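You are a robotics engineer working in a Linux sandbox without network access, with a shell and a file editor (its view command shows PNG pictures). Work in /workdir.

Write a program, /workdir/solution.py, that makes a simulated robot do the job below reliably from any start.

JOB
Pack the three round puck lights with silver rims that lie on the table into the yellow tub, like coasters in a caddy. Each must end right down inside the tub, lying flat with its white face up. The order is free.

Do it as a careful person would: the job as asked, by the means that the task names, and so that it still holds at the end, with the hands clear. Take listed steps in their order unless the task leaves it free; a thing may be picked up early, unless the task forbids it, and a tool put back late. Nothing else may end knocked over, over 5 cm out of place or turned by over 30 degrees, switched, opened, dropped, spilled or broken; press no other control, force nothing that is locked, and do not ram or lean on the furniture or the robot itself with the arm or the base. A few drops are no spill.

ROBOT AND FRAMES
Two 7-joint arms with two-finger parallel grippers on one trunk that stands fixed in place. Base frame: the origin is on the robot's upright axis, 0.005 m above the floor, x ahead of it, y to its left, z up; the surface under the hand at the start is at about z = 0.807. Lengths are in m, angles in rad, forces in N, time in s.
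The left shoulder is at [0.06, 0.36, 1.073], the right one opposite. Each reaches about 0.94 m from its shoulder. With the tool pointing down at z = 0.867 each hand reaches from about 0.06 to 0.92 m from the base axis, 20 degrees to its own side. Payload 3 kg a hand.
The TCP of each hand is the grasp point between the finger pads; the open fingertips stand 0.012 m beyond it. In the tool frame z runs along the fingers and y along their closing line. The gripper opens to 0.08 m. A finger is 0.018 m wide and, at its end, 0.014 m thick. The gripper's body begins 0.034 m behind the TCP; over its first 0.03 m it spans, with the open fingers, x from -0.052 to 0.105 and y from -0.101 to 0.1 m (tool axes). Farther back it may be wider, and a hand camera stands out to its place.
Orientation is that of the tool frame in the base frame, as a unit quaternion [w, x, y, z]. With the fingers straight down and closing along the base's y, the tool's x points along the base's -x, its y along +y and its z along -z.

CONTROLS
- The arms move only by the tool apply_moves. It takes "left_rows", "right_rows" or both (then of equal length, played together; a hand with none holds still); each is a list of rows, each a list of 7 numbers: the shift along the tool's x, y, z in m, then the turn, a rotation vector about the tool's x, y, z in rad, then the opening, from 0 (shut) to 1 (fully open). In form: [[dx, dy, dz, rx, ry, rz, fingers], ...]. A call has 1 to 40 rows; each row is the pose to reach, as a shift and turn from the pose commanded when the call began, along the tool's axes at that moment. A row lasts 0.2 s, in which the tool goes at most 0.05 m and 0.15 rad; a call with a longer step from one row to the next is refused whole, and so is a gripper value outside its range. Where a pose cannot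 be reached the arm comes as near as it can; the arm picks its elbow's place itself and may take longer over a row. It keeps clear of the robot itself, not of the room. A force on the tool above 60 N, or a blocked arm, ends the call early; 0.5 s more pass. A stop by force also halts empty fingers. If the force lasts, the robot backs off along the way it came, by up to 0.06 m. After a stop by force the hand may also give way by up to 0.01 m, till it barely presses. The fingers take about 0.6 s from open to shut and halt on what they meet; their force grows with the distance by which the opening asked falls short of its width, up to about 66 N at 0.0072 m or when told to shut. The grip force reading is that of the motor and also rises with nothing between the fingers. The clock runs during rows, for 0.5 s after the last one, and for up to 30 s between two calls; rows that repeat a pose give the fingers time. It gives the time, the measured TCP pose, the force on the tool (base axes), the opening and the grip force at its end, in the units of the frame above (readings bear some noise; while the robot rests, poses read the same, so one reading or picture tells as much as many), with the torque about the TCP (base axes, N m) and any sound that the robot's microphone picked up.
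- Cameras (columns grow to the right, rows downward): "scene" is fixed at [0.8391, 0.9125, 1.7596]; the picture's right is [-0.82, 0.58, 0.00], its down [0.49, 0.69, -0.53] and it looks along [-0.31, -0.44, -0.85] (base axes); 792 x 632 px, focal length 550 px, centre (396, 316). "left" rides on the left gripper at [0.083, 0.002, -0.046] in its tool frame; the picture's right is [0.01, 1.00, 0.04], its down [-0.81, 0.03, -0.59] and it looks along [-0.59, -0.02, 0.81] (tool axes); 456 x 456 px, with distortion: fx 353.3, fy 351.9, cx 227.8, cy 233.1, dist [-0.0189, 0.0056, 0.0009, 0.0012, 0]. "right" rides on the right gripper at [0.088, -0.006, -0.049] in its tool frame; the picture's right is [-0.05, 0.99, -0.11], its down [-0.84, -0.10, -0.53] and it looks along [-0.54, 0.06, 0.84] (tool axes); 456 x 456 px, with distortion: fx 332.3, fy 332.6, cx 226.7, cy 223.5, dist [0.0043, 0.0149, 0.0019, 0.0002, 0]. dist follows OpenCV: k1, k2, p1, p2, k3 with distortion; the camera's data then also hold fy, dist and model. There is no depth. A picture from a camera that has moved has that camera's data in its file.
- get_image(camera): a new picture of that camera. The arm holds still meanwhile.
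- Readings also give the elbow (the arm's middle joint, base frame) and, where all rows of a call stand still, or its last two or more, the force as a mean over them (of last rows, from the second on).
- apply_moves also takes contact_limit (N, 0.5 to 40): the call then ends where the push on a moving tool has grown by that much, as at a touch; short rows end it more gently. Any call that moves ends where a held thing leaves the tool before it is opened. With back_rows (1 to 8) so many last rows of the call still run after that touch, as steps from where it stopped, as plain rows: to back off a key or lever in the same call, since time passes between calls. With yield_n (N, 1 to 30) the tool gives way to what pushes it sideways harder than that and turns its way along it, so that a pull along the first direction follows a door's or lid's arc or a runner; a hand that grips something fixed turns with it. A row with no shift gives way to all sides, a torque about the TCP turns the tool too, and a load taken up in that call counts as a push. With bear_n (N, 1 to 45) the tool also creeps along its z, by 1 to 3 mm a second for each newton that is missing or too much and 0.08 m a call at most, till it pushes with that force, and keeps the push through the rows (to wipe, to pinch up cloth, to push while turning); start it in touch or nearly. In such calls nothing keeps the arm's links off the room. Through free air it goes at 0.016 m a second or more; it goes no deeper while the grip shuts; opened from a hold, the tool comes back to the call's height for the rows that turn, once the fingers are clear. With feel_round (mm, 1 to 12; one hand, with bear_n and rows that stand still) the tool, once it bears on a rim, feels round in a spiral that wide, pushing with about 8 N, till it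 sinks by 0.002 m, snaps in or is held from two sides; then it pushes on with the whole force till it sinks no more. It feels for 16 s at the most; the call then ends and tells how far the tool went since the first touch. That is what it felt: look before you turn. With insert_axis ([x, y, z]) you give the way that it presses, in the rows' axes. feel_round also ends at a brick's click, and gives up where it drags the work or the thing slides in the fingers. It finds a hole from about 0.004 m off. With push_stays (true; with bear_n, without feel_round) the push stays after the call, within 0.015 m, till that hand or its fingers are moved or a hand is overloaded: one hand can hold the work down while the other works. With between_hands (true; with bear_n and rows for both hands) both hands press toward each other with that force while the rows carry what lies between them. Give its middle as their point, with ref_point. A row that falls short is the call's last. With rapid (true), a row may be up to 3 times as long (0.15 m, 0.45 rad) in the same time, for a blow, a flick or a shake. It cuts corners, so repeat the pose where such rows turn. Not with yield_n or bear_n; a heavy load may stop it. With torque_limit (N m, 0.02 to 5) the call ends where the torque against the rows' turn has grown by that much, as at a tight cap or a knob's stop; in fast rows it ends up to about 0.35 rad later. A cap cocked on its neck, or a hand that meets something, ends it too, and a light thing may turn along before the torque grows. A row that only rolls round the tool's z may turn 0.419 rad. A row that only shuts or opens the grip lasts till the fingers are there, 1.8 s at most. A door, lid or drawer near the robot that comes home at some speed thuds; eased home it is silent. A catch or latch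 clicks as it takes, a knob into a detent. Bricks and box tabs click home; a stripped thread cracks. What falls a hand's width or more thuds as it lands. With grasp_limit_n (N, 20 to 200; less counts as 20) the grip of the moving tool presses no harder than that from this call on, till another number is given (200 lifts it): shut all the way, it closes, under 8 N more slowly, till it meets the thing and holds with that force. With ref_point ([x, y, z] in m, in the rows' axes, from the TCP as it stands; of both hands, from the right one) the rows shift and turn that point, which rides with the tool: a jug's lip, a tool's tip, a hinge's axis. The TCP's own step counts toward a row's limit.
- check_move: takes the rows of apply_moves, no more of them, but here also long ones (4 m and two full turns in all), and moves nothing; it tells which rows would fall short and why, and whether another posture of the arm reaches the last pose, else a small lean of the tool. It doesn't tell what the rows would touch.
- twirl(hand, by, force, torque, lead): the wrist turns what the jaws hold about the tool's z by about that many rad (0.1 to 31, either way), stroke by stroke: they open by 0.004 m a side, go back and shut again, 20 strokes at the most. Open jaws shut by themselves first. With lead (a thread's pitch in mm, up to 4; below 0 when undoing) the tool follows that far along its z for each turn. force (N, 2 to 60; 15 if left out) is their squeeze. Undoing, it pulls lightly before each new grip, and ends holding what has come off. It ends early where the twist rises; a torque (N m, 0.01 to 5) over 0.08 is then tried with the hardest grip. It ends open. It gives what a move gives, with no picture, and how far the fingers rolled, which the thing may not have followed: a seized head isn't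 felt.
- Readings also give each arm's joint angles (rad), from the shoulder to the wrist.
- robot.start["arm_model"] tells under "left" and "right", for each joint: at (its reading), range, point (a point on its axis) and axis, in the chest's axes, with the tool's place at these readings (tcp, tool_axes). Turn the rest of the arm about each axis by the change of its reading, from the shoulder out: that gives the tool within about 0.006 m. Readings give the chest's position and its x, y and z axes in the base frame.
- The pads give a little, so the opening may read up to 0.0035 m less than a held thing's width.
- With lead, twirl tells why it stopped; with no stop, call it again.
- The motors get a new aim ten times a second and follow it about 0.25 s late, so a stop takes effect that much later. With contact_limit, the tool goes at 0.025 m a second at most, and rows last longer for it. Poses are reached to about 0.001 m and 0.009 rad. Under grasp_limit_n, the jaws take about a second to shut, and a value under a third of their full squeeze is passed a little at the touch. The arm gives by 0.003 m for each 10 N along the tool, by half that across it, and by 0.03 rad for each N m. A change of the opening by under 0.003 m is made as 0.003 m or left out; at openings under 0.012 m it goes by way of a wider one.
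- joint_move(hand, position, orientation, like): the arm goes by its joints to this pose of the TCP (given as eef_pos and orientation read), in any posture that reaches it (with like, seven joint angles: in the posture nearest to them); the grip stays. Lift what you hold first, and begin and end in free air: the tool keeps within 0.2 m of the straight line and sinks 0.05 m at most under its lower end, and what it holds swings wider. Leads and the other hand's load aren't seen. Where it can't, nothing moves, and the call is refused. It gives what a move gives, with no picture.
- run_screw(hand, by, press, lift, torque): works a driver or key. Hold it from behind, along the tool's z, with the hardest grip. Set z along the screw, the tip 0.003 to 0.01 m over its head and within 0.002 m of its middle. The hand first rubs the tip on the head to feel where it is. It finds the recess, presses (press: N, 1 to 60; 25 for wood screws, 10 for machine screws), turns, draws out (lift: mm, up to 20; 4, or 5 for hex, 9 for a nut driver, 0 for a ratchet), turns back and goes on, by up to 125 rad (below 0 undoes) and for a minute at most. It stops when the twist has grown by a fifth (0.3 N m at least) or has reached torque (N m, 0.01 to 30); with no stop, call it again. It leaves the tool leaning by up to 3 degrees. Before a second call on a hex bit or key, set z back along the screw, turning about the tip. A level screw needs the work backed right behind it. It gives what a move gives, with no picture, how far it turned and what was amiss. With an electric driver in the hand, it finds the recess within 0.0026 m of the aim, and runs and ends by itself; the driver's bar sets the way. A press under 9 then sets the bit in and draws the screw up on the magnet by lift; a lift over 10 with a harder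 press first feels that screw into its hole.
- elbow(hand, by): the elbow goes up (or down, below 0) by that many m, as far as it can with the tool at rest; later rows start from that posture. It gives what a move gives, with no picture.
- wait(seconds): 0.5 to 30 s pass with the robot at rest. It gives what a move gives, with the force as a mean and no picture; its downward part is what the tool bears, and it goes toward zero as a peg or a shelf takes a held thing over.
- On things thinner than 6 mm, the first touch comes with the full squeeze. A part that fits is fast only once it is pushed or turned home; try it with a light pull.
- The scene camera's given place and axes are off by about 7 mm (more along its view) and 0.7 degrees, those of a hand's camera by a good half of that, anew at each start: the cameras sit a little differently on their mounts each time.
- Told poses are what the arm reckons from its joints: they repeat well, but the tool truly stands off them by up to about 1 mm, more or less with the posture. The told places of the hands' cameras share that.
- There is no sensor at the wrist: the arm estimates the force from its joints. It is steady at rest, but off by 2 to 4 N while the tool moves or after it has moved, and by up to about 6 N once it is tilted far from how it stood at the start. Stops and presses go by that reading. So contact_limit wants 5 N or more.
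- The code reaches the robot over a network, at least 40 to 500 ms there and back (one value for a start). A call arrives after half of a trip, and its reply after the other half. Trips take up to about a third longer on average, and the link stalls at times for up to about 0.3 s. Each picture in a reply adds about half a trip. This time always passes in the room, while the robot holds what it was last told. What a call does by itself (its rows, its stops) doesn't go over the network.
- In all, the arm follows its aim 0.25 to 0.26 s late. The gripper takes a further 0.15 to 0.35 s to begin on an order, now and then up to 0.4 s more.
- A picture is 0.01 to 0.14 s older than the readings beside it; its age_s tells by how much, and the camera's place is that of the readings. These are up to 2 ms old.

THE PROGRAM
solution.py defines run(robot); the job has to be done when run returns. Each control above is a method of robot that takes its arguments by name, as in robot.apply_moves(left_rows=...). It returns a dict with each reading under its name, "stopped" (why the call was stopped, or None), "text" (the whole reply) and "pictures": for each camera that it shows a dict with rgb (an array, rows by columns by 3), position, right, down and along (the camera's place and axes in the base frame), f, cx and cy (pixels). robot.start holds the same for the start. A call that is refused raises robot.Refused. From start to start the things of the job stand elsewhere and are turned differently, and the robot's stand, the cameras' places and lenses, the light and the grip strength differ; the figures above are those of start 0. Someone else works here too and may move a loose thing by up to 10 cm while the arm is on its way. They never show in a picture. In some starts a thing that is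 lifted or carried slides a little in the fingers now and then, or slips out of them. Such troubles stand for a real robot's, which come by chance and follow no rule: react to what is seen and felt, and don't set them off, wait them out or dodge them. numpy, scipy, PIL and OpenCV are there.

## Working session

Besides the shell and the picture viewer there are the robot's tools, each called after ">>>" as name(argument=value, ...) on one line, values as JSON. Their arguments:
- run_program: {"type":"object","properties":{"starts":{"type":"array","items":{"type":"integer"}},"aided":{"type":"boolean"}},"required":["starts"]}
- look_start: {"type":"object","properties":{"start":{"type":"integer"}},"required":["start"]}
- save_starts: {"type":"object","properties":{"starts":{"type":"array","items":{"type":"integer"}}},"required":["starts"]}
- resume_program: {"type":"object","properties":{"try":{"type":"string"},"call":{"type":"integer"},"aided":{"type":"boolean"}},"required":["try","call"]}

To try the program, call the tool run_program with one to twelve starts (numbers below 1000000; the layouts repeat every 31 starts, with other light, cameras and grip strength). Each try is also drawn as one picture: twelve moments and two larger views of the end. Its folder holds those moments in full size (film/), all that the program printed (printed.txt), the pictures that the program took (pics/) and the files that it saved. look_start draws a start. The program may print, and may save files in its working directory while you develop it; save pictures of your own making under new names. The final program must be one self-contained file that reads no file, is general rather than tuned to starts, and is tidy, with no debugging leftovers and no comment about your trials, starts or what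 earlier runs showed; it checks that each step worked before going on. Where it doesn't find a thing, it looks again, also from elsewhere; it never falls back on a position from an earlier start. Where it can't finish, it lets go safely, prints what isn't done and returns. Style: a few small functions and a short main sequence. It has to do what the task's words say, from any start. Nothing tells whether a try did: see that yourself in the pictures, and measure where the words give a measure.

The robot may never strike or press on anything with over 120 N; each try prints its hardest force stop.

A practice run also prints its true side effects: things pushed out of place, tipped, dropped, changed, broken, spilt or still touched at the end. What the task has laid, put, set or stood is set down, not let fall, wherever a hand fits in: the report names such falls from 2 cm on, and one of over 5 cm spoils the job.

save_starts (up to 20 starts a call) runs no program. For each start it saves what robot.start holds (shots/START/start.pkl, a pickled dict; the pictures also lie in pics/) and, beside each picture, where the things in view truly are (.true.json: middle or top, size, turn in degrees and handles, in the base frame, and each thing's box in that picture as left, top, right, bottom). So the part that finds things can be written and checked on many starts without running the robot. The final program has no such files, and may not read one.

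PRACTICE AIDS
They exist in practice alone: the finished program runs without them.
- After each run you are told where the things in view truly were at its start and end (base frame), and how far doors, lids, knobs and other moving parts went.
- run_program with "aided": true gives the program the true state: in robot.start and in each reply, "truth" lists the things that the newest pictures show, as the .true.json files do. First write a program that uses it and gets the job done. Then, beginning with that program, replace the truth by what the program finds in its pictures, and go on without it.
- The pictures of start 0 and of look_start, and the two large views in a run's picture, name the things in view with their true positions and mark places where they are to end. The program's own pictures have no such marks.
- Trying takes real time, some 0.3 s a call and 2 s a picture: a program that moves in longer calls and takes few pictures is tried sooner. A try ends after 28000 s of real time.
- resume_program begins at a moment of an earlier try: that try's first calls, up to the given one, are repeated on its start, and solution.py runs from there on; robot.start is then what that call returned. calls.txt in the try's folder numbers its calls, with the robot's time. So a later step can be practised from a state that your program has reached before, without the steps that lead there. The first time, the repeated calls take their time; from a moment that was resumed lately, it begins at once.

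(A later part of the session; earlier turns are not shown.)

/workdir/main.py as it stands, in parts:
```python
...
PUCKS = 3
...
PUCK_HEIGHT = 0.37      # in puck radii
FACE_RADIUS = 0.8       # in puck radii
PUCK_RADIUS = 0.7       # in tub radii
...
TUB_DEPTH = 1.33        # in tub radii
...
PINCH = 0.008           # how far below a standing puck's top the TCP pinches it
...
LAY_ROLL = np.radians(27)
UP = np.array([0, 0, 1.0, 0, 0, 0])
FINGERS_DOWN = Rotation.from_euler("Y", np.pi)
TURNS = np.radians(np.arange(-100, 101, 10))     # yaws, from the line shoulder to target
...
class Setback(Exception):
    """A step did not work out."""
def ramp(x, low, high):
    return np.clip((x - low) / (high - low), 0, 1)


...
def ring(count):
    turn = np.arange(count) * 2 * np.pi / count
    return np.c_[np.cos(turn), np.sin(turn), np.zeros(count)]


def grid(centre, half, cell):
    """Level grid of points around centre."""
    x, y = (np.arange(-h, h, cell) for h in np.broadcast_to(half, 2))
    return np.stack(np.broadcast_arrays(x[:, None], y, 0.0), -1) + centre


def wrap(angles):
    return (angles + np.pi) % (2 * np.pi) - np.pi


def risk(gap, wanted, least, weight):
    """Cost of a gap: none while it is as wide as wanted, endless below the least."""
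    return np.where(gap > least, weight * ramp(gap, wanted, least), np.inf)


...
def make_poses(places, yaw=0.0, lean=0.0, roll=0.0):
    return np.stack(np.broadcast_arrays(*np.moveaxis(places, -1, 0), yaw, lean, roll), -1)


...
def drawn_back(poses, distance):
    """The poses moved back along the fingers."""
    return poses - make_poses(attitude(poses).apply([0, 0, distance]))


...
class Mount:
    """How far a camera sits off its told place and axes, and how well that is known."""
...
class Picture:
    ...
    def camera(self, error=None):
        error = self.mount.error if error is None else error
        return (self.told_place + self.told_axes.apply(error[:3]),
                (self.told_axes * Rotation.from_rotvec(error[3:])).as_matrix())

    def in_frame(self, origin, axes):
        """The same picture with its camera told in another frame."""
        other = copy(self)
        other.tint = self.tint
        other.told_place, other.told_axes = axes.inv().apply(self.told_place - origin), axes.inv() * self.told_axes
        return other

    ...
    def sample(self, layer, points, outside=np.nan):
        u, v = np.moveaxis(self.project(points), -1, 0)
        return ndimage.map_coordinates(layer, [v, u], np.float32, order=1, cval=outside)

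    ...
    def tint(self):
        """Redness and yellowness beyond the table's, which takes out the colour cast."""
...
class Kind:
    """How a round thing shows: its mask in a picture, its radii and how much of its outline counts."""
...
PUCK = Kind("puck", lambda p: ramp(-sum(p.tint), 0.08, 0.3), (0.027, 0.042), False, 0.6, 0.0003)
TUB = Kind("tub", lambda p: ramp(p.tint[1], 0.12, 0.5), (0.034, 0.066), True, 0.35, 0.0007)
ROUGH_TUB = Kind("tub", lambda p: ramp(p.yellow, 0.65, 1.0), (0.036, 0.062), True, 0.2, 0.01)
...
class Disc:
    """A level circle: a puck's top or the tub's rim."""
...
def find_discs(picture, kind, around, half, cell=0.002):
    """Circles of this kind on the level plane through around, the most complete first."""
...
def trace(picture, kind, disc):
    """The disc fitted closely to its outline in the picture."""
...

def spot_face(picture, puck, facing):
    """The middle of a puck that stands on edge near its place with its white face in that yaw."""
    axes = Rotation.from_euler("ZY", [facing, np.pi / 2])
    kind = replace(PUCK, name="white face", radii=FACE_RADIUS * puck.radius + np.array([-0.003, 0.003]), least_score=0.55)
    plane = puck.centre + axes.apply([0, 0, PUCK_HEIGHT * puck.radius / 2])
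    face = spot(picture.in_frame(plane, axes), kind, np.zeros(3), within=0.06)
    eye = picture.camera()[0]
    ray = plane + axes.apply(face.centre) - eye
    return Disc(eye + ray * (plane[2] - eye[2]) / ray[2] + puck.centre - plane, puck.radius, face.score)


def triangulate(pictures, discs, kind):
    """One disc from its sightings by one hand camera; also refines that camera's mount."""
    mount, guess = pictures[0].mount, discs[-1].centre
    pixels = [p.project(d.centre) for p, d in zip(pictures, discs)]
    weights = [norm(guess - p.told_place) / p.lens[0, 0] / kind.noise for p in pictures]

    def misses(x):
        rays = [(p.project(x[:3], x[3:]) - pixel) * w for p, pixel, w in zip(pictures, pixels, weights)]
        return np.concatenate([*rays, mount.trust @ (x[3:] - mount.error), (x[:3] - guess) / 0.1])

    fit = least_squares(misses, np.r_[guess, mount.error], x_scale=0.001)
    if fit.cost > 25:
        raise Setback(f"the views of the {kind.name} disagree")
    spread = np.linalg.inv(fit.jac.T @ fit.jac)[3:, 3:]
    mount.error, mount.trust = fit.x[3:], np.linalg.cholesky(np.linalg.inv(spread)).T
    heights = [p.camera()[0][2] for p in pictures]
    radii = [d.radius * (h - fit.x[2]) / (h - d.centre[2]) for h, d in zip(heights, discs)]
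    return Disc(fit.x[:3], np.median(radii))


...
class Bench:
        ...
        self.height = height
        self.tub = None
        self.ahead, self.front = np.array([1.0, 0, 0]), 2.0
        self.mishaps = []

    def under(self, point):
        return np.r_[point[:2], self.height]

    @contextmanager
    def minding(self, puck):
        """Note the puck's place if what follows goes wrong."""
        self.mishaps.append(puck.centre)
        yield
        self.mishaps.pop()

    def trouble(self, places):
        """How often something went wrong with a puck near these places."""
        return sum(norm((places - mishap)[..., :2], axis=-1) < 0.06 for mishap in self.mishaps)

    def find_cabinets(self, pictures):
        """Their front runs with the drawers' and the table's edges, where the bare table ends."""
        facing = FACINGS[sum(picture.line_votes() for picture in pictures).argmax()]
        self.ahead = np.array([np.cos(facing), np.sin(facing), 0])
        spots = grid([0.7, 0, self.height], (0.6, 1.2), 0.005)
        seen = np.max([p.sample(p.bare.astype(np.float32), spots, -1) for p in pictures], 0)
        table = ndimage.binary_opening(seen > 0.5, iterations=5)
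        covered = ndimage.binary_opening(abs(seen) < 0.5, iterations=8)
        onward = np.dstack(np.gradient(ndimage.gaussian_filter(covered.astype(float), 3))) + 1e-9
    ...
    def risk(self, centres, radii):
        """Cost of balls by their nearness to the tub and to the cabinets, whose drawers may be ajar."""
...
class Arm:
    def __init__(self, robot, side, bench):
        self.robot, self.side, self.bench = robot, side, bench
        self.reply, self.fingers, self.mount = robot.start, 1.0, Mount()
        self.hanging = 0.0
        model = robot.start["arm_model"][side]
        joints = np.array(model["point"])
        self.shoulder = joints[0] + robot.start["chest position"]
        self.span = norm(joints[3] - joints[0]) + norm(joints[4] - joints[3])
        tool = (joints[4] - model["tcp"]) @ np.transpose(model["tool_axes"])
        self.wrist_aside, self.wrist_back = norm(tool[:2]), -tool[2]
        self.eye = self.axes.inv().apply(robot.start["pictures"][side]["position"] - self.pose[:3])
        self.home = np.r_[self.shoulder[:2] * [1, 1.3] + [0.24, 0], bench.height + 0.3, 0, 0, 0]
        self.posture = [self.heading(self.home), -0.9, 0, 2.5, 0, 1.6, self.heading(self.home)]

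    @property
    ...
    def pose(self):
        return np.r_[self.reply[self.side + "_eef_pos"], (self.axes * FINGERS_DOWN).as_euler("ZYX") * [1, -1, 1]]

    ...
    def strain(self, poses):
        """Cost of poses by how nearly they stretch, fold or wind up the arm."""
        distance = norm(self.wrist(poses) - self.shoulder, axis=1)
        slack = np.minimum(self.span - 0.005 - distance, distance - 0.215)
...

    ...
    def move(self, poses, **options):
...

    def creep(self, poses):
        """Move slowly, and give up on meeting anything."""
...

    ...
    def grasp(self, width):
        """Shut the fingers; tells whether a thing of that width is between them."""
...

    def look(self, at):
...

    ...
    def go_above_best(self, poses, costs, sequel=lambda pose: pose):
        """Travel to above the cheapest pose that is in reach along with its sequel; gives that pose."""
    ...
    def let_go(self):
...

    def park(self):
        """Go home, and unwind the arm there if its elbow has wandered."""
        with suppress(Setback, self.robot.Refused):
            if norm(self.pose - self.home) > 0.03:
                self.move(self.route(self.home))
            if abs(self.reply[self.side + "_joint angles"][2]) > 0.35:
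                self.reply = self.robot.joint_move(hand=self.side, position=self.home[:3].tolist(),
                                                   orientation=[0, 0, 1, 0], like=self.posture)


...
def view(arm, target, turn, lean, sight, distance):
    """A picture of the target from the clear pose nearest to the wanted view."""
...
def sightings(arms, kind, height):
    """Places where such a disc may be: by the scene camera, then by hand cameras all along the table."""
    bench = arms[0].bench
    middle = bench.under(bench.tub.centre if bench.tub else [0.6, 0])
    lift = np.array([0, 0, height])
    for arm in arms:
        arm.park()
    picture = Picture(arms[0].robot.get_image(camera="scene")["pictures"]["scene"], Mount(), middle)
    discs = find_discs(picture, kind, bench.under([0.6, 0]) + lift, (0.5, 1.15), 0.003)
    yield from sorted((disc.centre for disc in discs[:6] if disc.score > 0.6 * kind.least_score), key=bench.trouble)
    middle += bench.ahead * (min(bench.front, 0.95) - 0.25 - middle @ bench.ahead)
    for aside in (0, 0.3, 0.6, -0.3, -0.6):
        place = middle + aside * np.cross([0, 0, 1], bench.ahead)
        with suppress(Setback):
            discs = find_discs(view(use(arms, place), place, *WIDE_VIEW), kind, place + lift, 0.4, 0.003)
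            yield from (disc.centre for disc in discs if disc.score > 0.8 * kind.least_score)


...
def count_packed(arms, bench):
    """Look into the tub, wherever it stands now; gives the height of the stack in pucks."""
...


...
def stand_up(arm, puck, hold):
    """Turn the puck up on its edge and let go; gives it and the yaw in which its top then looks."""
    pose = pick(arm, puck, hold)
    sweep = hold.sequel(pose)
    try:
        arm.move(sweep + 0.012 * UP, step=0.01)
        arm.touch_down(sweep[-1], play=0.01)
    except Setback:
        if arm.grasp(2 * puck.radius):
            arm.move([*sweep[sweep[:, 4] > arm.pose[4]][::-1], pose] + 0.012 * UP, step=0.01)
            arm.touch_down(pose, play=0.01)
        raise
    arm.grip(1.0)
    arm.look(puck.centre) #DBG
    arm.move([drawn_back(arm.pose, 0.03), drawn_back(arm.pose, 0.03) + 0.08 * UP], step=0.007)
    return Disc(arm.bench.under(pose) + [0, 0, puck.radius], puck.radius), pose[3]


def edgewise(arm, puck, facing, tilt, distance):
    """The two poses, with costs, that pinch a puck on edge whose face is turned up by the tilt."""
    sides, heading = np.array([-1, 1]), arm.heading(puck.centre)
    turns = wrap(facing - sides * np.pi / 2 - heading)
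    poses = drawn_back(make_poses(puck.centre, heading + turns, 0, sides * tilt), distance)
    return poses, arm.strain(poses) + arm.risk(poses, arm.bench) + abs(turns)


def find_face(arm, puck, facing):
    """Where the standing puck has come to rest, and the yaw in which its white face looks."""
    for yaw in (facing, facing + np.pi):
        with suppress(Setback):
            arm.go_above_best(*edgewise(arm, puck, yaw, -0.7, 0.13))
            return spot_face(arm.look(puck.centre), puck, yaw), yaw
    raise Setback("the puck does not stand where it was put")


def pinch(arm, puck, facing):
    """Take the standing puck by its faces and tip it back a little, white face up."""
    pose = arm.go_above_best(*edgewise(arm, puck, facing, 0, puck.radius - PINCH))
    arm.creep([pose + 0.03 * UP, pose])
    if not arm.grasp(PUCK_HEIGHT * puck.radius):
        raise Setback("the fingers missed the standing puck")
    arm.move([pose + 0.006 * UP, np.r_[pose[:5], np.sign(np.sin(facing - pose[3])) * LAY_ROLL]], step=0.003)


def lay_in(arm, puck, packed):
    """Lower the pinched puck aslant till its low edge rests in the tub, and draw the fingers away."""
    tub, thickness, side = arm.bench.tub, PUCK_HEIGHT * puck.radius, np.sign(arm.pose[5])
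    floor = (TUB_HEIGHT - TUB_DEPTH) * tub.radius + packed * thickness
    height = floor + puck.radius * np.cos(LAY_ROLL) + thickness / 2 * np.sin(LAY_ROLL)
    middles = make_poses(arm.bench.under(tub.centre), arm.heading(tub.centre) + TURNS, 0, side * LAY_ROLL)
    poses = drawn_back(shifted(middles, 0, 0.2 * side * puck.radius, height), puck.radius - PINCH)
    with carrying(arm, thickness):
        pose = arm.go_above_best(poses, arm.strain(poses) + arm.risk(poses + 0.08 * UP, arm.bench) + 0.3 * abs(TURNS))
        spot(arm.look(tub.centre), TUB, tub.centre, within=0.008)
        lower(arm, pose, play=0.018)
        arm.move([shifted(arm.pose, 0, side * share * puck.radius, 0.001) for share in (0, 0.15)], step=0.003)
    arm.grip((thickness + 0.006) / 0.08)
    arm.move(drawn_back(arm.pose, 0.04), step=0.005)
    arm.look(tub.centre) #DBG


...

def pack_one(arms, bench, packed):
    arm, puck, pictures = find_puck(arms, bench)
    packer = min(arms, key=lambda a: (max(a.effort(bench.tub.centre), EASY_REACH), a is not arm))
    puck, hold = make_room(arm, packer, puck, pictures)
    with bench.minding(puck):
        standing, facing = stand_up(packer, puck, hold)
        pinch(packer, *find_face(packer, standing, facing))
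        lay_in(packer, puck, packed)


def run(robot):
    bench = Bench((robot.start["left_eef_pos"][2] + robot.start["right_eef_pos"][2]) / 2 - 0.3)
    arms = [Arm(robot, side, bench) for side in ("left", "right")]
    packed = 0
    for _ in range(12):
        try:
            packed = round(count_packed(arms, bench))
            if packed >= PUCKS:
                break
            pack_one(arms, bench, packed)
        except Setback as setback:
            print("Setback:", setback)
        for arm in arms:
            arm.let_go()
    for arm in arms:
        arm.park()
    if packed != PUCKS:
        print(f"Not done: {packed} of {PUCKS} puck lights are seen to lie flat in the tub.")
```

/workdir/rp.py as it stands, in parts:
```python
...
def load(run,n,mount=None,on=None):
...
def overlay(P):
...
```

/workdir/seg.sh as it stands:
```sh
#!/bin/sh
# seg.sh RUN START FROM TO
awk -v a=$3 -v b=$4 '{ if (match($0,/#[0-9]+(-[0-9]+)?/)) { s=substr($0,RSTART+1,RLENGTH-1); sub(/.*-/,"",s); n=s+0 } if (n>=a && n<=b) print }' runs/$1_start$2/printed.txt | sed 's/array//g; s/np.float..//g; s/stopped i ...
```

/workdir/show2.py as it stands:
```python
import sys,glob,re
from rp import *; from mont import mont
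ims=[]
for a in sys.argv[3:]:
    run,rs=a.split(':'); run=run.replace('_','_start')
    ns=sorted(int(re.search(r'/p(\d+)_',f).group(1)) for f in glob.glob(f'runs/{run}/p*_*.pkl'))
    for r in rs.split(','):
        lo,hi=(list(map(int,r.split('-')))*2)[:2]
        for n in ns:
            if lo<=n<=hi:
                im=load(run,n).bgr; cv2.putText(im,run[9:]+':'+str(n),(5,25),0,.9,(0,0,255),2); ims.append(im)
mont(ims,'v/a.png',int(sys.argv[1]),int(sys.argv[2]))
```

>>> run_program(starts=[16,12], aided=true)

```text
start 16: the program ran to its end; ended at 673 s after 502 calls; force stops 0; side effects: none; picture: runs/025_start16/film.png
truly, at the start (base frame, m): puck light middle [0.476, -0.024, 0.935], turned 55.0 degrees; spare pot top [0.444, 0.331, 0.933], turned -127.0 degrees; puck light middle [0.664, 0.45, 0.935], turned -171.0 degrees; puck light middle [0.584, 0.701, 0.935], turned -2.0 degrees; yellow tub middle [0.444, 0.331, 0.966], turned -127.0 degrees; bar pull middle [0.479, 0.166, 0.947], turned -132.0 degrees; cabinet knob middle [0.49, 0.48, 0.943], turned -136.0 degrees; cabinet knob middle [0.515, 0.402, 0.943], turned -106.0 degrees; bar pull middle [0.616, 0.123, 0.934], turned -104.0 degrees; foam packing block middle [0.577, -0.04, 0.95]; cabinet knob middle [0.582, 0.436, 0.943], turned -89.0 degrees; cabinet knob middle [0.514, 0.581, 0.943], turned -73.0 degrees; cabinet knob middle [0.592, 0.521, 0.943], turned -102.0 degrees; label printer power button middle [0.769, -0.051, 1.016], slid to -0.0 (shut 0.0, open 0.002); puck lights drawer middle [0.828, 0.227, 1.208], slid to 0.0273 (shut 0.0, open 0.151); blue parts cabinet ninth drawer middle [0.856, 0.226, 1.042], slid to 0.0 (shut 0.0, open 0.151)
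truly, at the end (base frame, m): puck light middle [0.457, 0.011, 0.965], turned -52.0 degrees; puck light middle [0.437, 0.309, 0.94], turned -151.0 degrees; puck light middle [0.552, 0.735, 0.965], turned 47.0 degrees; cabinet knob middle [0.49, 0.48, 0.943], turned -136.0 degrees; yellow tub middle [0.44, 0.309, 0.966], turned -136.0 degrees; cabinet knob middle [0.515, 0.402, 0.943], turned -106.0 degrees; cabinet knob middle [0.514, 0.581, 0.943], turned -73.0 degrees; cabinet knob middle [0.582, 0.436, 0.943], turned -89.0 degrees; cabinet knob middle [0.592, 0.521, 0.943], turned -102.0 degrees; bar pull middle [0.479, 0.166, 0.947], turned -132.0 degrees
truly, parts that move: label printer power button slides from 0 (shut) to 2 (open) mm: -0 at the start, -0 to -0 on the way, -0 at the end; puck lights drawer slides from 0 (shut) to 151 (open) mm: 27.3 at the start, 27.3 to 27.3 on the way, 27.3 at the end; blue parts cabinet ninth drawer slides from 0 (shut) to 151 (open) mm: 0 at the start, 0 to 0 on the way, 0 at the end; corner blocks drawer slides from 0 (shut) to 151 (open) mm: -0 at the start, -0 to -0 on the way, -0 at the end; long pulls drawer slides from 0 (shut) to 151 (open) mm: 0 at the start, 0 to 0 on the way, 0 at the end; driver bits drawer slides from 0 (shut) to 151 (open) mm: 0 at the start, 0 to 0 on the way, 0 at the end; blue parts cabinet twelfth drawer slides from 0 (shut) to 151 (open) mm: 0 at the start, 0 to 0 on the way, 0 at the end; black sticks drawer slides from 0 (shut) to 151 (open) mm: -0 at the start, -0 to -0 on the way, -0 at the end

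start 12: the program ran to its end; ended at 853 s after 578 calls; force stops 0; side effects: none; picture: runs/025_start12/film.png
truly, at the start (base frame, m): puck light middle [0.519, -0.758, 0.838], turned 64.0 degrees; spare pot top [0.525, -0.467, 0.835], turned 154.0 degrees; puck light middle [0.468, -0.133, 0.838], turned -171.0 degrees; puck light middle [0.696, 0.031, 0.838], turned -9.0 degrees; sixteenth concealed hinge arm middle [0.413, 0.004, 0.841], turned to -0.0 degrees (shut 0.0, open 95.0); concealed hinge middle [0.407, 0.055, 0.839], turned -83.0 degrees; twelfth concealed hinge arm middle [0.558, -0.026, 0.841], turned to -0.0 degrees (shut 0.0, open 95.0); fifteenth concealed hinge arm middle [0.47, 0.106, 0.841], turned to -0.0 degrees (shut 0.0, open 95.0); concealed hinge middle [0.569, 0.024, 0.839], turned -102.0 degrees; cabinet knob middle [0.601, -0.087, 0.844], turned -66.0 degrees; eleventh concealed hinge arm middle [0.539, 0.114, 0.841], turned to -0.0 degrees (shut 0.0, open 95.0); concealed hinge middle [0.46, 0.157, 0.839], turned -79.0 degrees; yellow tub middle [0.525, -0.467, 0.863], turned 154.0 degrees; eighth concealed hinge arm middle [0.636, 0.017, 0.841], turned to -0.0 degrees (shut 0.0, open 95.0); concealed hinge middle [0.53, 0.164, 0.839], turned -79.0 degrees; concealed hinge middle [0.622, 0.067, 0.839], turned -74.0 degrees
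truly, at the end (base frame, m): 
truly, parts that move: sixteenth concealed hinge arm turns from 0 (shut) to 95 (open) degrees: -0 at the start, -0 to -0 on the way, -0 at the end; twelfth concealed hinge arm turns from 0 (shut) to 95 (open) degrees: -0 at the start, -0 to -0 on the way, -0 at the end; fifteenth concealed hinge arm turns from 0 (shut) to 95 (open) degrees: -0 at the start, -0 to -0 on the way, -0 at the end; eleventh concealed hinge arm turns from 0 (shut) to 95 (open) degrees: -0 at the start, -0 to -0 on the way, -0 at the end; eighth concealed hinge arm turns from 0 (shut) to 95 (open) degrees: -0 at the start, -0 to -0 on the way, -0 at the end; fourteenth concealed hinge arm turns from 0 (shut) to 95 (open) degrees: -0 at the start, -0 to -0 on the way, -0 at the end; tenth concealed hinge arm turns from 0 (shut) to 95 (open) degrees: -0 at the start, -0 to -0 on the way, -0 at the end; long pulls drawer slides from 0 (shut) to 134 (open) mm: 25.3 at the start, 25.3 to 25.3 on the way, 25.3 at the end
```

```bash
cd /workdir && python3 story.py 025
```

```text
== 025_start12 
 #33 n=0.0 rr st=2.2 pick(0.52,-0.76,y89,l26) face(0.99 rolled 9 err[0,1]) <FLIPPED> 
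 #95 n=0.0 rr st=2.3 !pick#125 <no puck is seen near [ 0.51 -0.75  0.84]> 
 #137 n=0.0 rr st=inf free(37,0.6) pick(0.69,0.03,y21,l10) passed rr st=0.1 pick(0.66,-0.74,y77,l26) face(1.00 rolled 151 err[147,12]) <FLIPPED> 
 #250 n=0.0 rr st=0.1 pick(0.66,-0.74,y77,l26) !find_face#292 <the puck does not stand where it was put> 
 #302 n=0.0 rr st=2.4 pick(0.47,-0.13,y-90,l26) face(0.68 rolled 1 err[1,0]) LAID tub[0,0] 
 #372 n=1.1 rr st=inf free(26,2.5) pick(0.55,-0.80,y-42,l1) passed rr st=2.4 pick(0.56,-0.70,y-104,l26) face(1.00 rolled 7 err[1,-1]) <FLIPPED> 
 #482 n=1.1 rr st=inf free(23,0.8) pick(0.57,-0.69,y-33,l0) passed rr st=2.7 pick(0.58,-0.76,y-107,l26) face(0.74 rolled 83 err[1,6]) <FLIPPED> Not done: 1 of 3 puck lights are seen to lie flat in the tub. cpu 19
== 025_start16 
 #31 n=0.0 ll st=inf free(53,0.4) pick(0.48,-0.02,y-22,l0) passed ll st=0.1 pick(0.42,0.06,y-139,l26) !find_face#114 <the puck does not stand where it was put> 
 #123 n=0.0 ll st=0.2 pick(0.58,0.70,y123,l26) face(0.67 rolled 5 err[-1,3]) <FLIPPED> 
 #183 n=0.0 ll st=0.2 pick(0.57,0.72,y-74,l26) face(0.82 rolled 14 err[-1,1]) <FLIPPED> 
 #246 n=1.4 ll st=0.1 pick(0.55,0.73,y137,l26) !find_face#287 <the puck does not stand where it was put> 
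 #296 n=0.0 ll st=inf free(34,2.7) pick(0.66,0.45,y18,l10) passed ll st=inf free(111,0.4) pick(0.44,0.52,y93,l0) passed ll st=0.1 pick(0.36,0.60,y139,l26) face(0.74 rolled 45 err[-3,0]) LAID tub[2,-5] 
 #443 n=1.1 <no further puck is found within reach> 
 #477 n=1.0 <no further puck is found within reach> Not done: 1 of 3 puck lights are seen to lie flat in the tub. cpu 16
```

```bash
cd /workdir && for a in "16 106 114" "16 280 287" "12 285 292" "12 226 235"; do W=175 ./seg.sh 025 $a | grep -v '^ #\|find_face\|^Setb'; echo; done; python3 show2.py 4 330 025_16:109-114,282-287 025_12:287-292,229-235,121-125
```

```text
 > stand_up #94-108 ((([0.4205, 0.06 , 0.9641]), radius=(0.03569631111563733), score=1.0), (-2.4393755202094947)), 'table 0.9284') | P[0.457,0.011,0.965]/90 P[0.664,0.45,0.935
 ! spot #111-111 no white face is seen near [0. 0. 0.] | P[0.457,0.011,0.965]/90 P[0.664,0.45,0.935] P[0.584,0.701,0.935] T[0.444,0.331,0.966]
 ! spot #114-114 no white face is seen near [0. 0. 0.] | P[0.457,0.011,0.965]/90 P[0.664,0.45,0.935] P[0.584,0.701,0.935] T[0.444,0.331,0.966]

 > stand_up #270-284 ((([0.5511, 0.7347, 0.9649]), radius=(0.03626283113561552), score=1.0), (2.4004088009292226)), 'table 0.9286') | P[0.457,0.011,0.965]/90 P[0.664,0.45,0.93
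 ! spot #287-287 no white face is seen near [0. 0. 0.] | P[0.457,0.011,0.965]/90 P[0.664,0.45,0.935] P[0.552,0.735,0.965]/90

 > stand_up #275-289 ((([ 0.6613, -0.7388, 0.8624]), radius=(0.030517757378414542), score=1.0), (1.355600104164992)), 'table 0.8319') | P[0.511,-0.751,0.838]/180 P[0.468,-0.13
 ! spot #292-292 no white face is seen near [0. 0. 0.] | P[0.511,-0.751,0.838]/180 P[0.468,-0.133,0.838] P[0.696,0.031,0.838] T[0.525,-0.467,0.863]

 > stand_up #213-227 ((([ 0.6619, -0.7404, 0.8628]), radius=(0.03056599629352013), score=1.0), (1.3528659777538774)), 'table 0.8322') | P[0.511,-0.751,0.838]/180 P[0.468,-0.13
 > spot #230-230 ('white face', ([0.0009, 0.004 , 0. ]), 0.0251, 1.0) | P[0.511,-0.751,0.838]/180 P[0.468,-0.133,0.838] P[0.696,0.031,0.838] T[0.525,-0.467,0.863]
 > pinch #230-235 (None, 'table 0.8322') | P[0.511,-0.751,0.838]/180 P[0.468,-0.133,0.838] P[0.696,0.031,0.838] T[0.525,-0.467,0.863]
```

View /workdir/v/a.png

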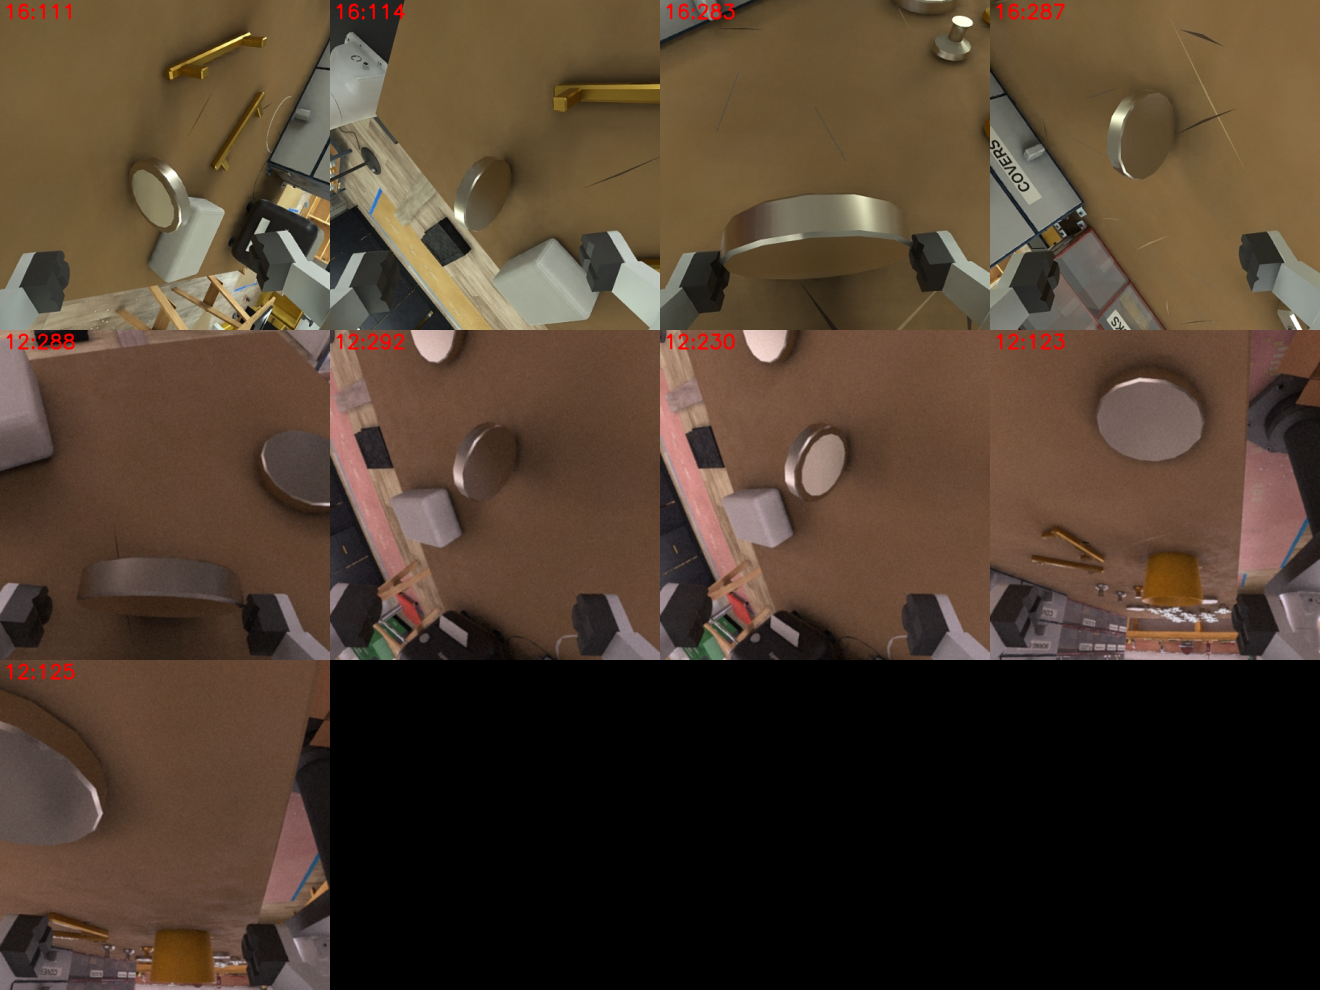

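```bash
cd /workdir && cat > t_roll.py <<'E'
import re,glob,pickle,sys,numpy as np
for d in sorted(x for r in sys.argv[1:] for x in glob.glob(f'runs/{r}_start*')):
    t=open(d+'/printed.txt').read()
    for m in re.finditer(r'op (\S+) q[^\n]*\n  > pick #\d+-(\d+) \(array\(\[(.*?)\]',t):
        n=int(m[2]); pose=np.array(eval(m[3]))
        su=re.search(r'  > stand_up #\d+-(%d|%d|%d|%d) .*'%(n+4,n+5,n+6,n+7),t)
        if not su or pose[4]<0.4: continue
        def rel(C):
            if not C: return '-'
            p=min(C,key=lambda x:np.linalg.norm(x-pose[:3])); d=p-pose[:3]; c,sn=np.cos(pose[3]),np.sin(pose[3])
            return '(%.0f,%.0f,z%.0f)'%(1000*(d[0]*c+d[1]*sn),1000*(-d[0]*sn+d[1]*c),1000*d[2])
        o=[]
        for k in range(n+1,n+13):
            for f in glob.glob(f'{d}/p{k:03d}_*.pkl'): o.append(rel([np.array(x['centre']) for x in pickle.load(open(f,'rb'))['truth'] if x['name']=='puck light']))
            if k==int(su[1]): o.append('out'+rel([np.array(eval(a)) for a in re.findall(r'P(\[.*?\])',su[0])]))
        print(d[5:],n,m[1],*o)
E
python3 t_roll.py 025; grep -h -A0 'joint_move' runs/025_start16/calls.txt | head -3;  python3 - <<'E'
import re
for s in (16,12):
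    out=[]
    for l in open(f'/workdir/runs/025_start{s}/printed.txt'):
        m=re.match(r'\s+#(\d+) t=(\S+) (\w) (\[.*?\]) F.* q (\[.*?\])(.*)',l)
        if m:
            p=eval(m[4]); q=eval(m[5])
            if abs(p[0]-0.3)<0.004 and abs(abs(p[1])-0.468)<0.004: out.append('%s%s(%.1f,%.1f,%.1f)%s'%(m[1],m[3],*q[:3],m[6].strip()[:60]))
    print(' '.join(out))
E
```

```text
025_start12 67 0.0602 (-0,10,z12) out(-0,10,z12) (-0,10,z12)
025_start12 222 0.0591 - out(-43,145,z-13) -
025_start12 284 0.0596 - out(-44,144,z-12) - -
025_start12 336 0.0591 - out(1,0,z-11) -
025_start12 451 0.0599 (-0,8,z13) out(-0,8,z13) (-0,8,z13) (-0,8,z13)
025_start12 557 0.0588 (-0,-8,z13) out(-0,-8,z13) (-0,-8,z13)
025_start16 103 0.0721 (1,5,z18) out(4,61,z18) (4,61,z18) (4,61,z18)
025_start16 156 0.0718 (1,4,z18) out(1,5,z18) (1,5,z18)
025_start16 216 0.0721 (2,-4,z19) out(2,-14,z19) (2,-14,z19) (2,-14,z19)
025_start16 279 0.0702 (-0,-1,z18) out(-0,-1,z18) (-0,-1,z18) (-0,-1,z18)
025_start16 409 0.0721 (1,-3,z18) out(3,-46,z18) (3,-46,z18)
3 7.6 s joint_move
--
125 156.2 s joint_move
1l(-0.2,-1.0,-0.1) 2r(0.4,-1.1,-0.4) 3r(-0.4,-0.9,-0.0) 32l(-0.0,-1.0,-0.2) 124l(0.4,-1.1,-0.5) 125l(0.3,-1.1,-0.4) 184l(0.2,-1.0,-0.4) 185l(0.2,-1.1,-0.4) 247l(2.0,1.1,-2.7) 248l(0.3,-1.1,-0.4) 297l(0.2,-1.1,-0.4) 298l(0.3,-1.1,-0.4) 444l(-0.3,-1.0,-0.1) 464l(-0.3,-1.0,-0.1) 468r(-0.4,-0.9,-0.0) 478l(-0.1,-1.0,-0.2) 498l(-0.2,-1.0,-0.1) 502r(-0.4,-0.9,-0.0)
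1l(0.3,-1.1,-0.5) 2l(0.2,-1.1,-0.4) 3r(-0.3,-1.0,-0.1) 5l(0.2,-1.1,-0.4) 24l(0.2,-1.1,-0.4) 34l(0.2,-1.1,-0.4) 35r(-0.6,-1.0,0.2) 37l(0.2,-1.1,-0.4) 86l(0.2,-1.1,-0.4) 96l(0.2,-1.1,-0.4) 97r(-0.2,-1.0,-0.1) 99l(0.2,-1.1,-0.4) 127l(0.2,-1.1,-0.4) 138l(0.2,-1.1,-0.4) 139r(-0.4,-1.0,0.0) 141l(0.2,-1.1,-0.4) 241l(0.2,-1.1,-0.4) 251l(0.2,-1.1,-0.4) 252r(-0.5,-1.0,0.1) 254l(0.2,-1.1,-0.4) 293l(0.2,-1.1,-0.4) 303l(0.2,-1.1,-0.4) 304r(-0.4,-1.0,-0.0) 306l(0.2,-1.1,-0.4) 363l(0.2,-1.1,-0.4) 373l(0.2,-1.1,-0.4) 374r(-2.5,1.3,2.5) 375r(-0.6,-1.0,0.2) 377l(0.2,-1.1,-0.4) 381l(0.2,-1.1,-0.4) 473l(0.2,-1.1,-0.4) 483l(0.2,-1.1,-0.4) 484r(-2.5,1.4,2.5) 485r(-0.6,-1.0,0.2) 487l(0.2,-1.1,-0.4) 576l(0.2,-1.1,-0.4) 577r(-2.5,1.4,2.5) 578r(-0.6,-1.0,0.2)
```

```bash
cd /workdir && cat > faceset.py <<'E'
import re,glob,numpy as np
from rp import *
def cases(*runs):
    for d in sorted(x for r in runs for x in glob.glob(f'runs/{r}_start*')):
        t=open(d+'/printed.txt').read()
        for m in re.finditer(r'  > stand_up #\d+-(\d+) \(\(Disc\(centre=array\((\[.*?\])\), radius=np.float64\((.*?)\), score=1.0\), np.float64\((.*?)\)',t):
            n=int(m[1]); puck=M.Disc(np.array(eval(m[2])),float(m[3])); f=float(m[4])
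            e=re.search(r' find_face #%d-(\d+)'%n,t)
            for k in range(n+1,int(e[1])+1 if e else 0):
                if glob.glob(f'{d}/p{k:03d}_*.pkl'):
                    P=load(d[5:],k,on=puck.centre-[0,0,puck.radius]); v=P.told_place-puck.centre
                    yield d[5:],k,P,puck,(f if v[0]*np.cos(f)+v[1]*np.sin(f)>0 else f+np.pi)
E
cat > t_face.py <<'E'
import sys
from faceset import *
from dataclasses import replace
masks={'puck':M.PUCK.mask,'light':lambda p:2*p.light,'mix':lambda p:1.5*p.light-2*sum(p.tint),'mix2':lambda p:1*p.light-2*sum(p.tint)}
for run,k,P,puck,f in cases(*sys.argv[1:]):
    axes=M.Rotation.from_euler('ZY',[f,np.pi/2]); Q=P.in_frame(puck.centre+axes.apply([0,0,.185*puck.radius]),axes); o=[]
    for name,m in masks.items():
        ds=M.find_discs(Q,replace(M.PUCK,mask=m,radii=0.8*puck.radius+np.array([-.003,.003])),np.zeros(3),(0.06,0.14))
        o.append('%s %s'%(name,' '.join('%.2f(%d,%d)'%(d.score,*(d.centre[:2]*1000).round()) for d in ds[:1])))
    print(run,k,' | '.join(o))
E
python3 t_face.py 024 025
```

```text
024_start12 132 puck 0.85(0,-6) | light 1.00(0,-8) | mix 1.00(0,-6) | mix2 1.00(0,-6)
024_start12 198 puck 0.99(-2,-4) | light 1.00(-2,-4) | mix 1.00(-2,-4) | mix2 1.00(-2,-4)
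024_start12 299 puck 0.72(2,8) | light 0.99(4,6) | mix 1.00(4,6) | mix2 0.99(4,8)
024_start16 70 puck 1.00(0,-6) | light 1.00(0,-6) | mix 1.00(0,-6) | mix2 1.00(0,-6)
024_start16 187 puck 0.91(4,46) | light 0.96(6,46) | mix 0.97(6,46) | mix2 0.94(6,46)
024_start16 303 puck 1.00(0,2) | light 1.00(0,0) | mix 1.00(0,0) | mix2 1.00(0,0)
024_start20 223 puck 1.00(6,2) | light 1.00(6,2) | mix 1.00(6,2) | mix2 1.00(6,2)
024_start20 298 puck 0.97(-2,-6) | light 1.00(-2,-6) | mix 1.00(-2,-6) | mix2 1.00(-2,-6)
024_start20 372 puck 0.99(-2,0) | light 1.00(-2,0) | mix 1.00(-2,0) | mix2 1.00(-2,0)
024_start5 71 puck 0.98(8,4) | light 1.00(10,4) | mix 1.00(8,4) | mix2 1.00(8,6)
024_start5 138 puck 0.83(14,8) | light 1.00(14,8) | mix 1.00(14,6) | mix2 1.00(14,8)
024_start5 431 puck 0.87(4,16) | light 1.00(6,18) | mix 1.00(6,18) | mix2 1.00(6,18)
025_start12 75 puck 1.00(-2,6) | light 1.00(-2,6) | mix 1.00(-2,6) | mix2 1.00(-2,6)
025_start12 230 puck 1.00(-2,2) | light 1.00(-2,0) | mix 1.00(-2,0) | mix2 1.00(-2,0)
025_start12 292 puck 0.45(-20,8) | light 0.44(-22,6) | mix 0.49(-20,6) | mix2 0.48(-20,6)
025_start12 344 puck 0.76(4,6) | light 1.00(4,8) | mix 1.00(4,8) | mix2 1.00(4,8)
025_start12 459 puck 0.44(-4,108) | light 0.52(24,138) | mix 0.50(24,138) | mix2 0.46(-4,108)
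025_start12 462 puck 1.00(-2,-12) | light 1.00(-2,-12) | mix 1.00(-4,-12) | mix2 1.00(-2,-12)
025_start12 565 puck 0.53(-40,24) | light 0.51(-40,24) | mix 0.55(-40,24) | mix2 0.56(-40,24)
025_start16 111 puck 0.92(4,60) | light 0.99(6,60) | mix 1.00(6,60) | mix2 0.99(6,60)
025_start16 114 puck 0.26(-22,-34) | light 0.23(56,-44) | mix 0.33(-26,-36) | mix2 0.33(-26,-36)
025_start16 164 puck 0.69(4,8) | light 0.98(4,8) | mix 0.99(4,6) | mix2 0.99(4,6)
025_start16 224 puck 0.42(-20,-24) | light 0.30(-20,-26) | mix 0.37(-20,-26) | mix2 0.37(-20,-26)
025_start16 227 puck 0.81(-2,20) | light 1.00(-4,20) | mix 1.00(-4,20) | mix2 1.00(-2,20)
025_start16 287 puck 0.40(-20,14) | light 0.24(-18,16) | mix 0.40(-20,16) | mix2 0.40(-20,16)
025_start16 417 puck 0.92(4,-42) | light 1.00(2,-42) | mix 1.00(2,-42) | mix2 1.00(4,-42)
```

```bash
cd /workdir && python3 - <<'E'
s=open('main.py').read()
def rep(a,b):
    global s
    assert s.count(a)>=1,a
    s=s.replace(a,b)
def between(a,b,new):
    global s
    i=s.index(a); j=s.index(b,i); s=s[:i]+new+s[j:]
rep("FACE_RADIUS = 0.8       #","FACE_RADIUS = 0.82      #")
rep("        other.tint = self.tint\n","")
rep('''TUB = Kind("tub", lambda p: ramp(p.tint''','''FACE = Kind("white face", lambda p: 2 * p.light, (0.022, 0.034), False, 0.75, 0.0003)
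TUB = Kind("tub", lambda p: ramp(p.tint''')
between("def spot_face(","def triangulate(",'''def spot_face(picture, puck, facing):
    """The puck as it stands on edge near its place, and the yaw near facing in which its white face looks."""
    kind = replace(FACE, radii=FACE_RADIUS * puck.radius + np.array([-0.002, 0.002]))
    found = []
    for turn, depth in product(np.linspace(-0.75, 0.75, 7), np.linspace(-0.12, 0.12, 17)):
        axes = Rotation.from_euler("ZY", [facing + turn, np.pi / 2])
        plane = puck.centre + axes.apply([0, 0, depth + PUCK_HEIGHT * puck.radius / 2])
        for face in find_discs(picture.in_frame(plane, axes), kind, np.zeros(3), (0.046, 0.16)):
            if face.score > kind.least_score and abs(face.centre[0]) < 0.01:
                found.append((face.score - np.hypot(depth, face.centre[1]) - 0.2 * abs(turn), turn, plane, axes, face))
    if not found:
        raise Setback("no standing puck is seen")
    _, turn, plane, axes, face = max(found, key=lambda entry: entry[0])
    eye = picture.camera()[0]
    ray = plane + axes.apply(trace(picture.in_frame(plane, axes), kind, face).centre) - eye
    middle = eye + ray * (plane[2] - eye[2]) / ray[2] - axes.apply([0, 0, PUCK_HEIGHT * puck.radius / 2])
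    return Disc(middle, puck.radius, face.score), facing + turn


''')
rep('''    arm.look(puck.centre) #DBG
    arm.move([drawn_back(arm.pose, 0.03), drawn_back(arm.pose, 0.03) + 0.08 * UP], step=0.007)
''','''    arm.move(arm.pose + 1.1 * puck.radius * UP, step=0.0015)  # slowly: the fingers brake a puck that rolls
    arm.move(arm.pose + 0.05 * UP)
''')
between("def edgewise(","def lay_in(",'''def find_face(arm, puck, facing):
    """Look at the standing puck from one side after another till its white face shows."""
    for yaw in facing + np.radians([0, 180, 90, -90]):
        with suppress(Setback):
            turn = np.degrees(wrap(yaw + np.pi - arm.heading(puck.centre)))
            return spot_face(view(arm, puck.centre, turn, 20, 36, 0.24), puck, yaw)
    raise Setback("no puck stands on edge")


def pinch(arm, puck, facing):
    """Take the standing puck by its faces and tip it back a little, white face up."""
    heading = arm.heading(puck.centre)
    turns = wrap(facing + np.radians([-90, 90]) - heading)
    poses = make_poses(puck.centre, heading + turns) + (puck.radius - PINCH) * UP

    def tipped(pose):
        return np.r_[pose[:5], np.sign(np.sin(facing - pose[3])) * LAY_ROLL]

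    pose = arm.go_above_best(poses, arm.strain(poses) + arm.risk(poses, arm.bench) + abs(turns), tipped)
    arm.creep([pose + 0.03 * UP, pose])
    if not arm.grasp(PUCK_HEIGHT * puck.radius):
        raise Setback("the fingers missed the standing puck")
    arm.move([pose + 0.006 * UP, tipped(pose)], step=0.003)


''')
rep('''        standing, facing = stand_up(packer, puck, hold)
        pinch(packer, *find_face(packer, standing, facing))
        lay_in(packer, puck, packed)
''','''        puck, facing = stand_up(packer, puck, hold)
        for _ in range(3):
            puck, facing = find_face(packer, puck, facing)
            with attempt(arms):
                pinch(packer, puck, facing)
                return lay_in(packer, puck, packed)
''')
rep('''def pack_one(''','''@contextmanager
def attempt(arms):
    """Tell of a setback, and leave the hands open and clear in any case."""
    try:
        yield
    except Setback as setback:
        print("Setback:", setback)
    for arm in arms:
        arm.let_go()


def pack_one(''')
between("        try:\n            packed = round(","    for arm in arms:\n        arm.park()\n    if packed",'''        with attempt(arms):
            packed = round(count_packed(arms, bench))
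            if packed >= PUCKS:
                break
            pack_one(arms, bench, packed)
''')
rep('[2]) > 0.35:','[2]) > 1.2:')
rep('''        self.posture = [self.heading(self.home), -0.9, 0, 2.5, 0, 1.6, self.heading(self.home)]\n''','')
rep("like=self.posture","like=REST_POSTURE")
rep("FINGERS_DOWN =","REST_POSTURE = [0, -0.9, 0, 2.5, 0, 1.6, 0]\nFINGERS_DOWN =")
open('main.py','w').write(s)
E
cat > t_face.py <<'E'
import sys,time
from faceset import *
for run,k,P,puck,f in cases(*sys.argv[1:]):
    T=[x for x in P.info['truth'] or [] if x['name']=='puck light' and x.get('tilt')==90 and np.linalg.norm(x['centre']-puck.centre)<.12]
    t=time.time()
    try:
        d,y=M.spot_face(P,puck,f); print(run[9:],k,'%.2f'%d.score,round(np.degrees(y-f)),((d.centre-T[0]['centre'])[:2]*1000).round() if T else '',end=' ; ')
    except M.Setback: print(run[9:],k,'none',end=' ; ')
print(time.time()-t)
E
python3 t_face.py 024 025; cat t_count3.py
```

```text
12 132 1.00 0 [ 4. -3.] ; 12 198 1.00 0 [ 3. -3.] ; 12 299 0.99 0 [ 5. -3.] ; 16 70 1.00 0 [-4. -1.] ; 16 187 0.97 0 [-4.  5.] ; 16 303 1.00 0 [-4. -1.] ; 20 223 1.00 0 [-0. -4.] ; 20 298 1.00 0 [ 1. -3.] ; 20 372 1.00 0 [ 1. -2.] ; 5 71 none ; 5 138 0.99 0 [-0. -6.] ; 5 431 0.97 0 [ 5. -0.] ; 12 75 1.00 0 [ 5. -2.] ; 12 230 1.00 0  ; 12 292 none ; 12 344 1.00 0  ; 12 459 0.94 0 [ 91. -40.] ; 12 462 1.00 0 [ 5. -4.] ; 12 565 0.92 0 [89. 13.] ; 16 111 0.99 0 [-4.  5.] ; 16 114 none ; 16 164 0.99 0 [-5. -1.] ; 16 224 none ; 16 227 1.00 0 [-4. -2.] ; 16 287 none ; 16 417 1.00 0 [-3. -5.] ; 0.36291027069091797
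from tubset import *
import sys,time
from main import *
def stack(pictures,tub,k=0.69,dr=0.001,lo=0.03,hi=0.2):
    counts=np.arange(0,3.8,0.1); out=[]
    for count in counts:
        middles=grid(tub.centre-[0,0,(1.338-0.265*count)*tub.radius],0.013,0.0007)[:,:,None]
        inside,outside=(np.array([p.sample(p.light,middles+ring(32)*(k*tub.radius+side)) for p in pictures]) for side in (-dr,dr))
        out.append(np.nanmean(ramp(inside-outside,lo,hi),(0,3)).max())
    return counts[np.argmax(out)],max(out)
last=None
def job(a):
    run,ns,z,l=a
    mt=M.Mount(); mt.error=np.array(eval(re.findall(r"'cost [\d.]+', array\((\[.*?\])",l)[0]))
    ps=[load(run,n,mt) for n in ns]
    if len(ns)==4: ps=ps[2:]
    e=[float(v) for v in re.findall(r'-?\d+\.\d*',l.split("array",1)[1])[:5]]; tub=M.Disc(np.array(e[:3]),e[3])
    return run,'%.2f'%stack_height(ps,tub)+(' E' if len(ns)==4 else '')
from multiprocessing import Pool
for run,txt in Pool(4).map(job,[a for a in surveys(sys.argv[2:]) if len(a[1])>=3]):
    if run!=last: print('\n'+run[9:],end=' '); last=run
    print('|',txt,end=' ')
```

```bash
cd /workdir && cat > t_count4.py <<'E'
import re,glob,sys,pickle
from rp import *
from main import *
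def cases(runs):
    for d in sorted(x for r in runs for x in glob.glob(f'runs/{r}_start*')):
        L=open(d+'/printed.txt').read().split('\n'); ns=[]
        for i,l in enumerate(L):
            if l.startswith('  > spot'): ns.append(int(re.search(r'#(\d+)',l)[1]))
            if l.startswith('  > count_packed') and 'triangulate' in L[i-1]: yield d[5:],ns[-3:],L[i-1]
def prep(a):
    run,ns,l=a
    mt=M.Mount(); mt.error=np.array(eval(re.findall(r"'cost [\d.]+', array\((\[.*?\])",l)[0]))
    ps=[load(run,n,mt) for n in ns]
    e=[float(v) for v in re.findall(r'-?\d+\.\d*',l.split("array",1)[1])[:5]]
    return ps,M.Disc(np.array(e[:3]),e[3])
def job(a):
    pictures,tub=prep(a)
    radius = PUCK_RADIUS * tub.radius
    counts = np.arange(0.3, 3.8, 0.1); fits = []
    for count in counts:
        depth = TUB_DEPTH * tub.radius - count * PUCK_HEIGHT * radius
        middles = grid(tub.centre - [0, 0, depth], 0.013, 0.0008).reshape(-1, 1, 3)
        steps = [p.sample(p.light, middles + (radius - 0.002) * ring(32), 0) - p.sample(p.light, middles + radius * ring(32), 0) for p in pictures]
        shares = ramp(np.array(steps), 0.03, 0.2).mean(2)
        fits.append(shares[:, shares.sum(0).argmax()])
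    fits = np.array(fits); best = fits.mean(1) > fits.mean(1).max() - 0.03
    c=counts[best].mean(); mid=tub.centre-[0,0,TUB_DEPTH*tub.radius-c*PUCK_HEIGHT*radius]
    yel=np.mean([np.median(p.sample(p.tint[1],grid(mid,0.015,0.002))) for p in pictures])
    return a[0],a[1][-1],c,fits.mean(1).max(),fits[best].max(),yel
if __name__=='__main__':
    from multiprocessing import Pool
    R=Pool(4).map(job,list(cases(sys.argv[1:]))); pickle.dump(R,open('v/counts.pkl','wb'))
    A=np.array([r[2:] for r in R]); print(len(A))
    print('mean fit hist',np.histogram(A[:,1],np.arange(0.3,1.01,0.05))[0])
    for r in R:
        if 0.66<r[3]<0.9: print(r[0],r[1],'count %.1f mean %.2f best %.2f yellow %.2f'%r[2:])
    print('yellow when fit>0.9',np.percentile(A[A[:,1]>.9,3],[0,50,100]).round(2),'fit<0.66',np.percentile(A[A[:,1]<.66,3],[0,5,50,100]).round(2))
    print('count dev',np.percentile((A[:,0]-A[:,0].round())[A[:,1]>.85],[0,5,50,95,100]).round(2))
E
python3 t_count4.py 015 016 017 019 020 024 025
```

```text
200
mean fit hist [14  8  0  4 17 19 28 14  1  0  0  0  0  2]
019_start16 78 count 1.3 mean 0.67 best 0.87 yellow 0.67
019_start16 110 count 1.3 mean 0.69 best 0.85 yellow 0.68
019_start16 142 count 1.3 mean 0.67 best 0.88 yellow 0.68
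019_start16 174 count 1.4 mean 0.69 best 0.97 yellow 0.67
019_start16 206 count 1.3 mean 0.71 best 0.88 yellow 0.69
019_start16 238 count 1.3 mean 0.68 best 0.89 yellow 0.69
020_start16 75 count 1.4 mean 0.68 best 0.93 yellow 0.66
024_start16 30 count 1.2 mean 0.67 best 0.78 yellow 0.66
025_start16 123 count 1.3 mean 0.66 best 0.87 yellow 0.67
025_start16 183 count 1.4 mean 0.66 best 0.89 yellow 0.66
025_start16 246 count 1.4 mean 0.68 best 0.92 yellow 0.67
025_start16 296 count 1.4 mean 0.67 best 0.89 yellow 0.65
yellow when fit>0.9 [-0.16  0.04  0.16] fit<0.66 [-0.19 -0.11  0.71  1.15]
count dev [-0.1  -0.05  0.    0.1   0.15]
```

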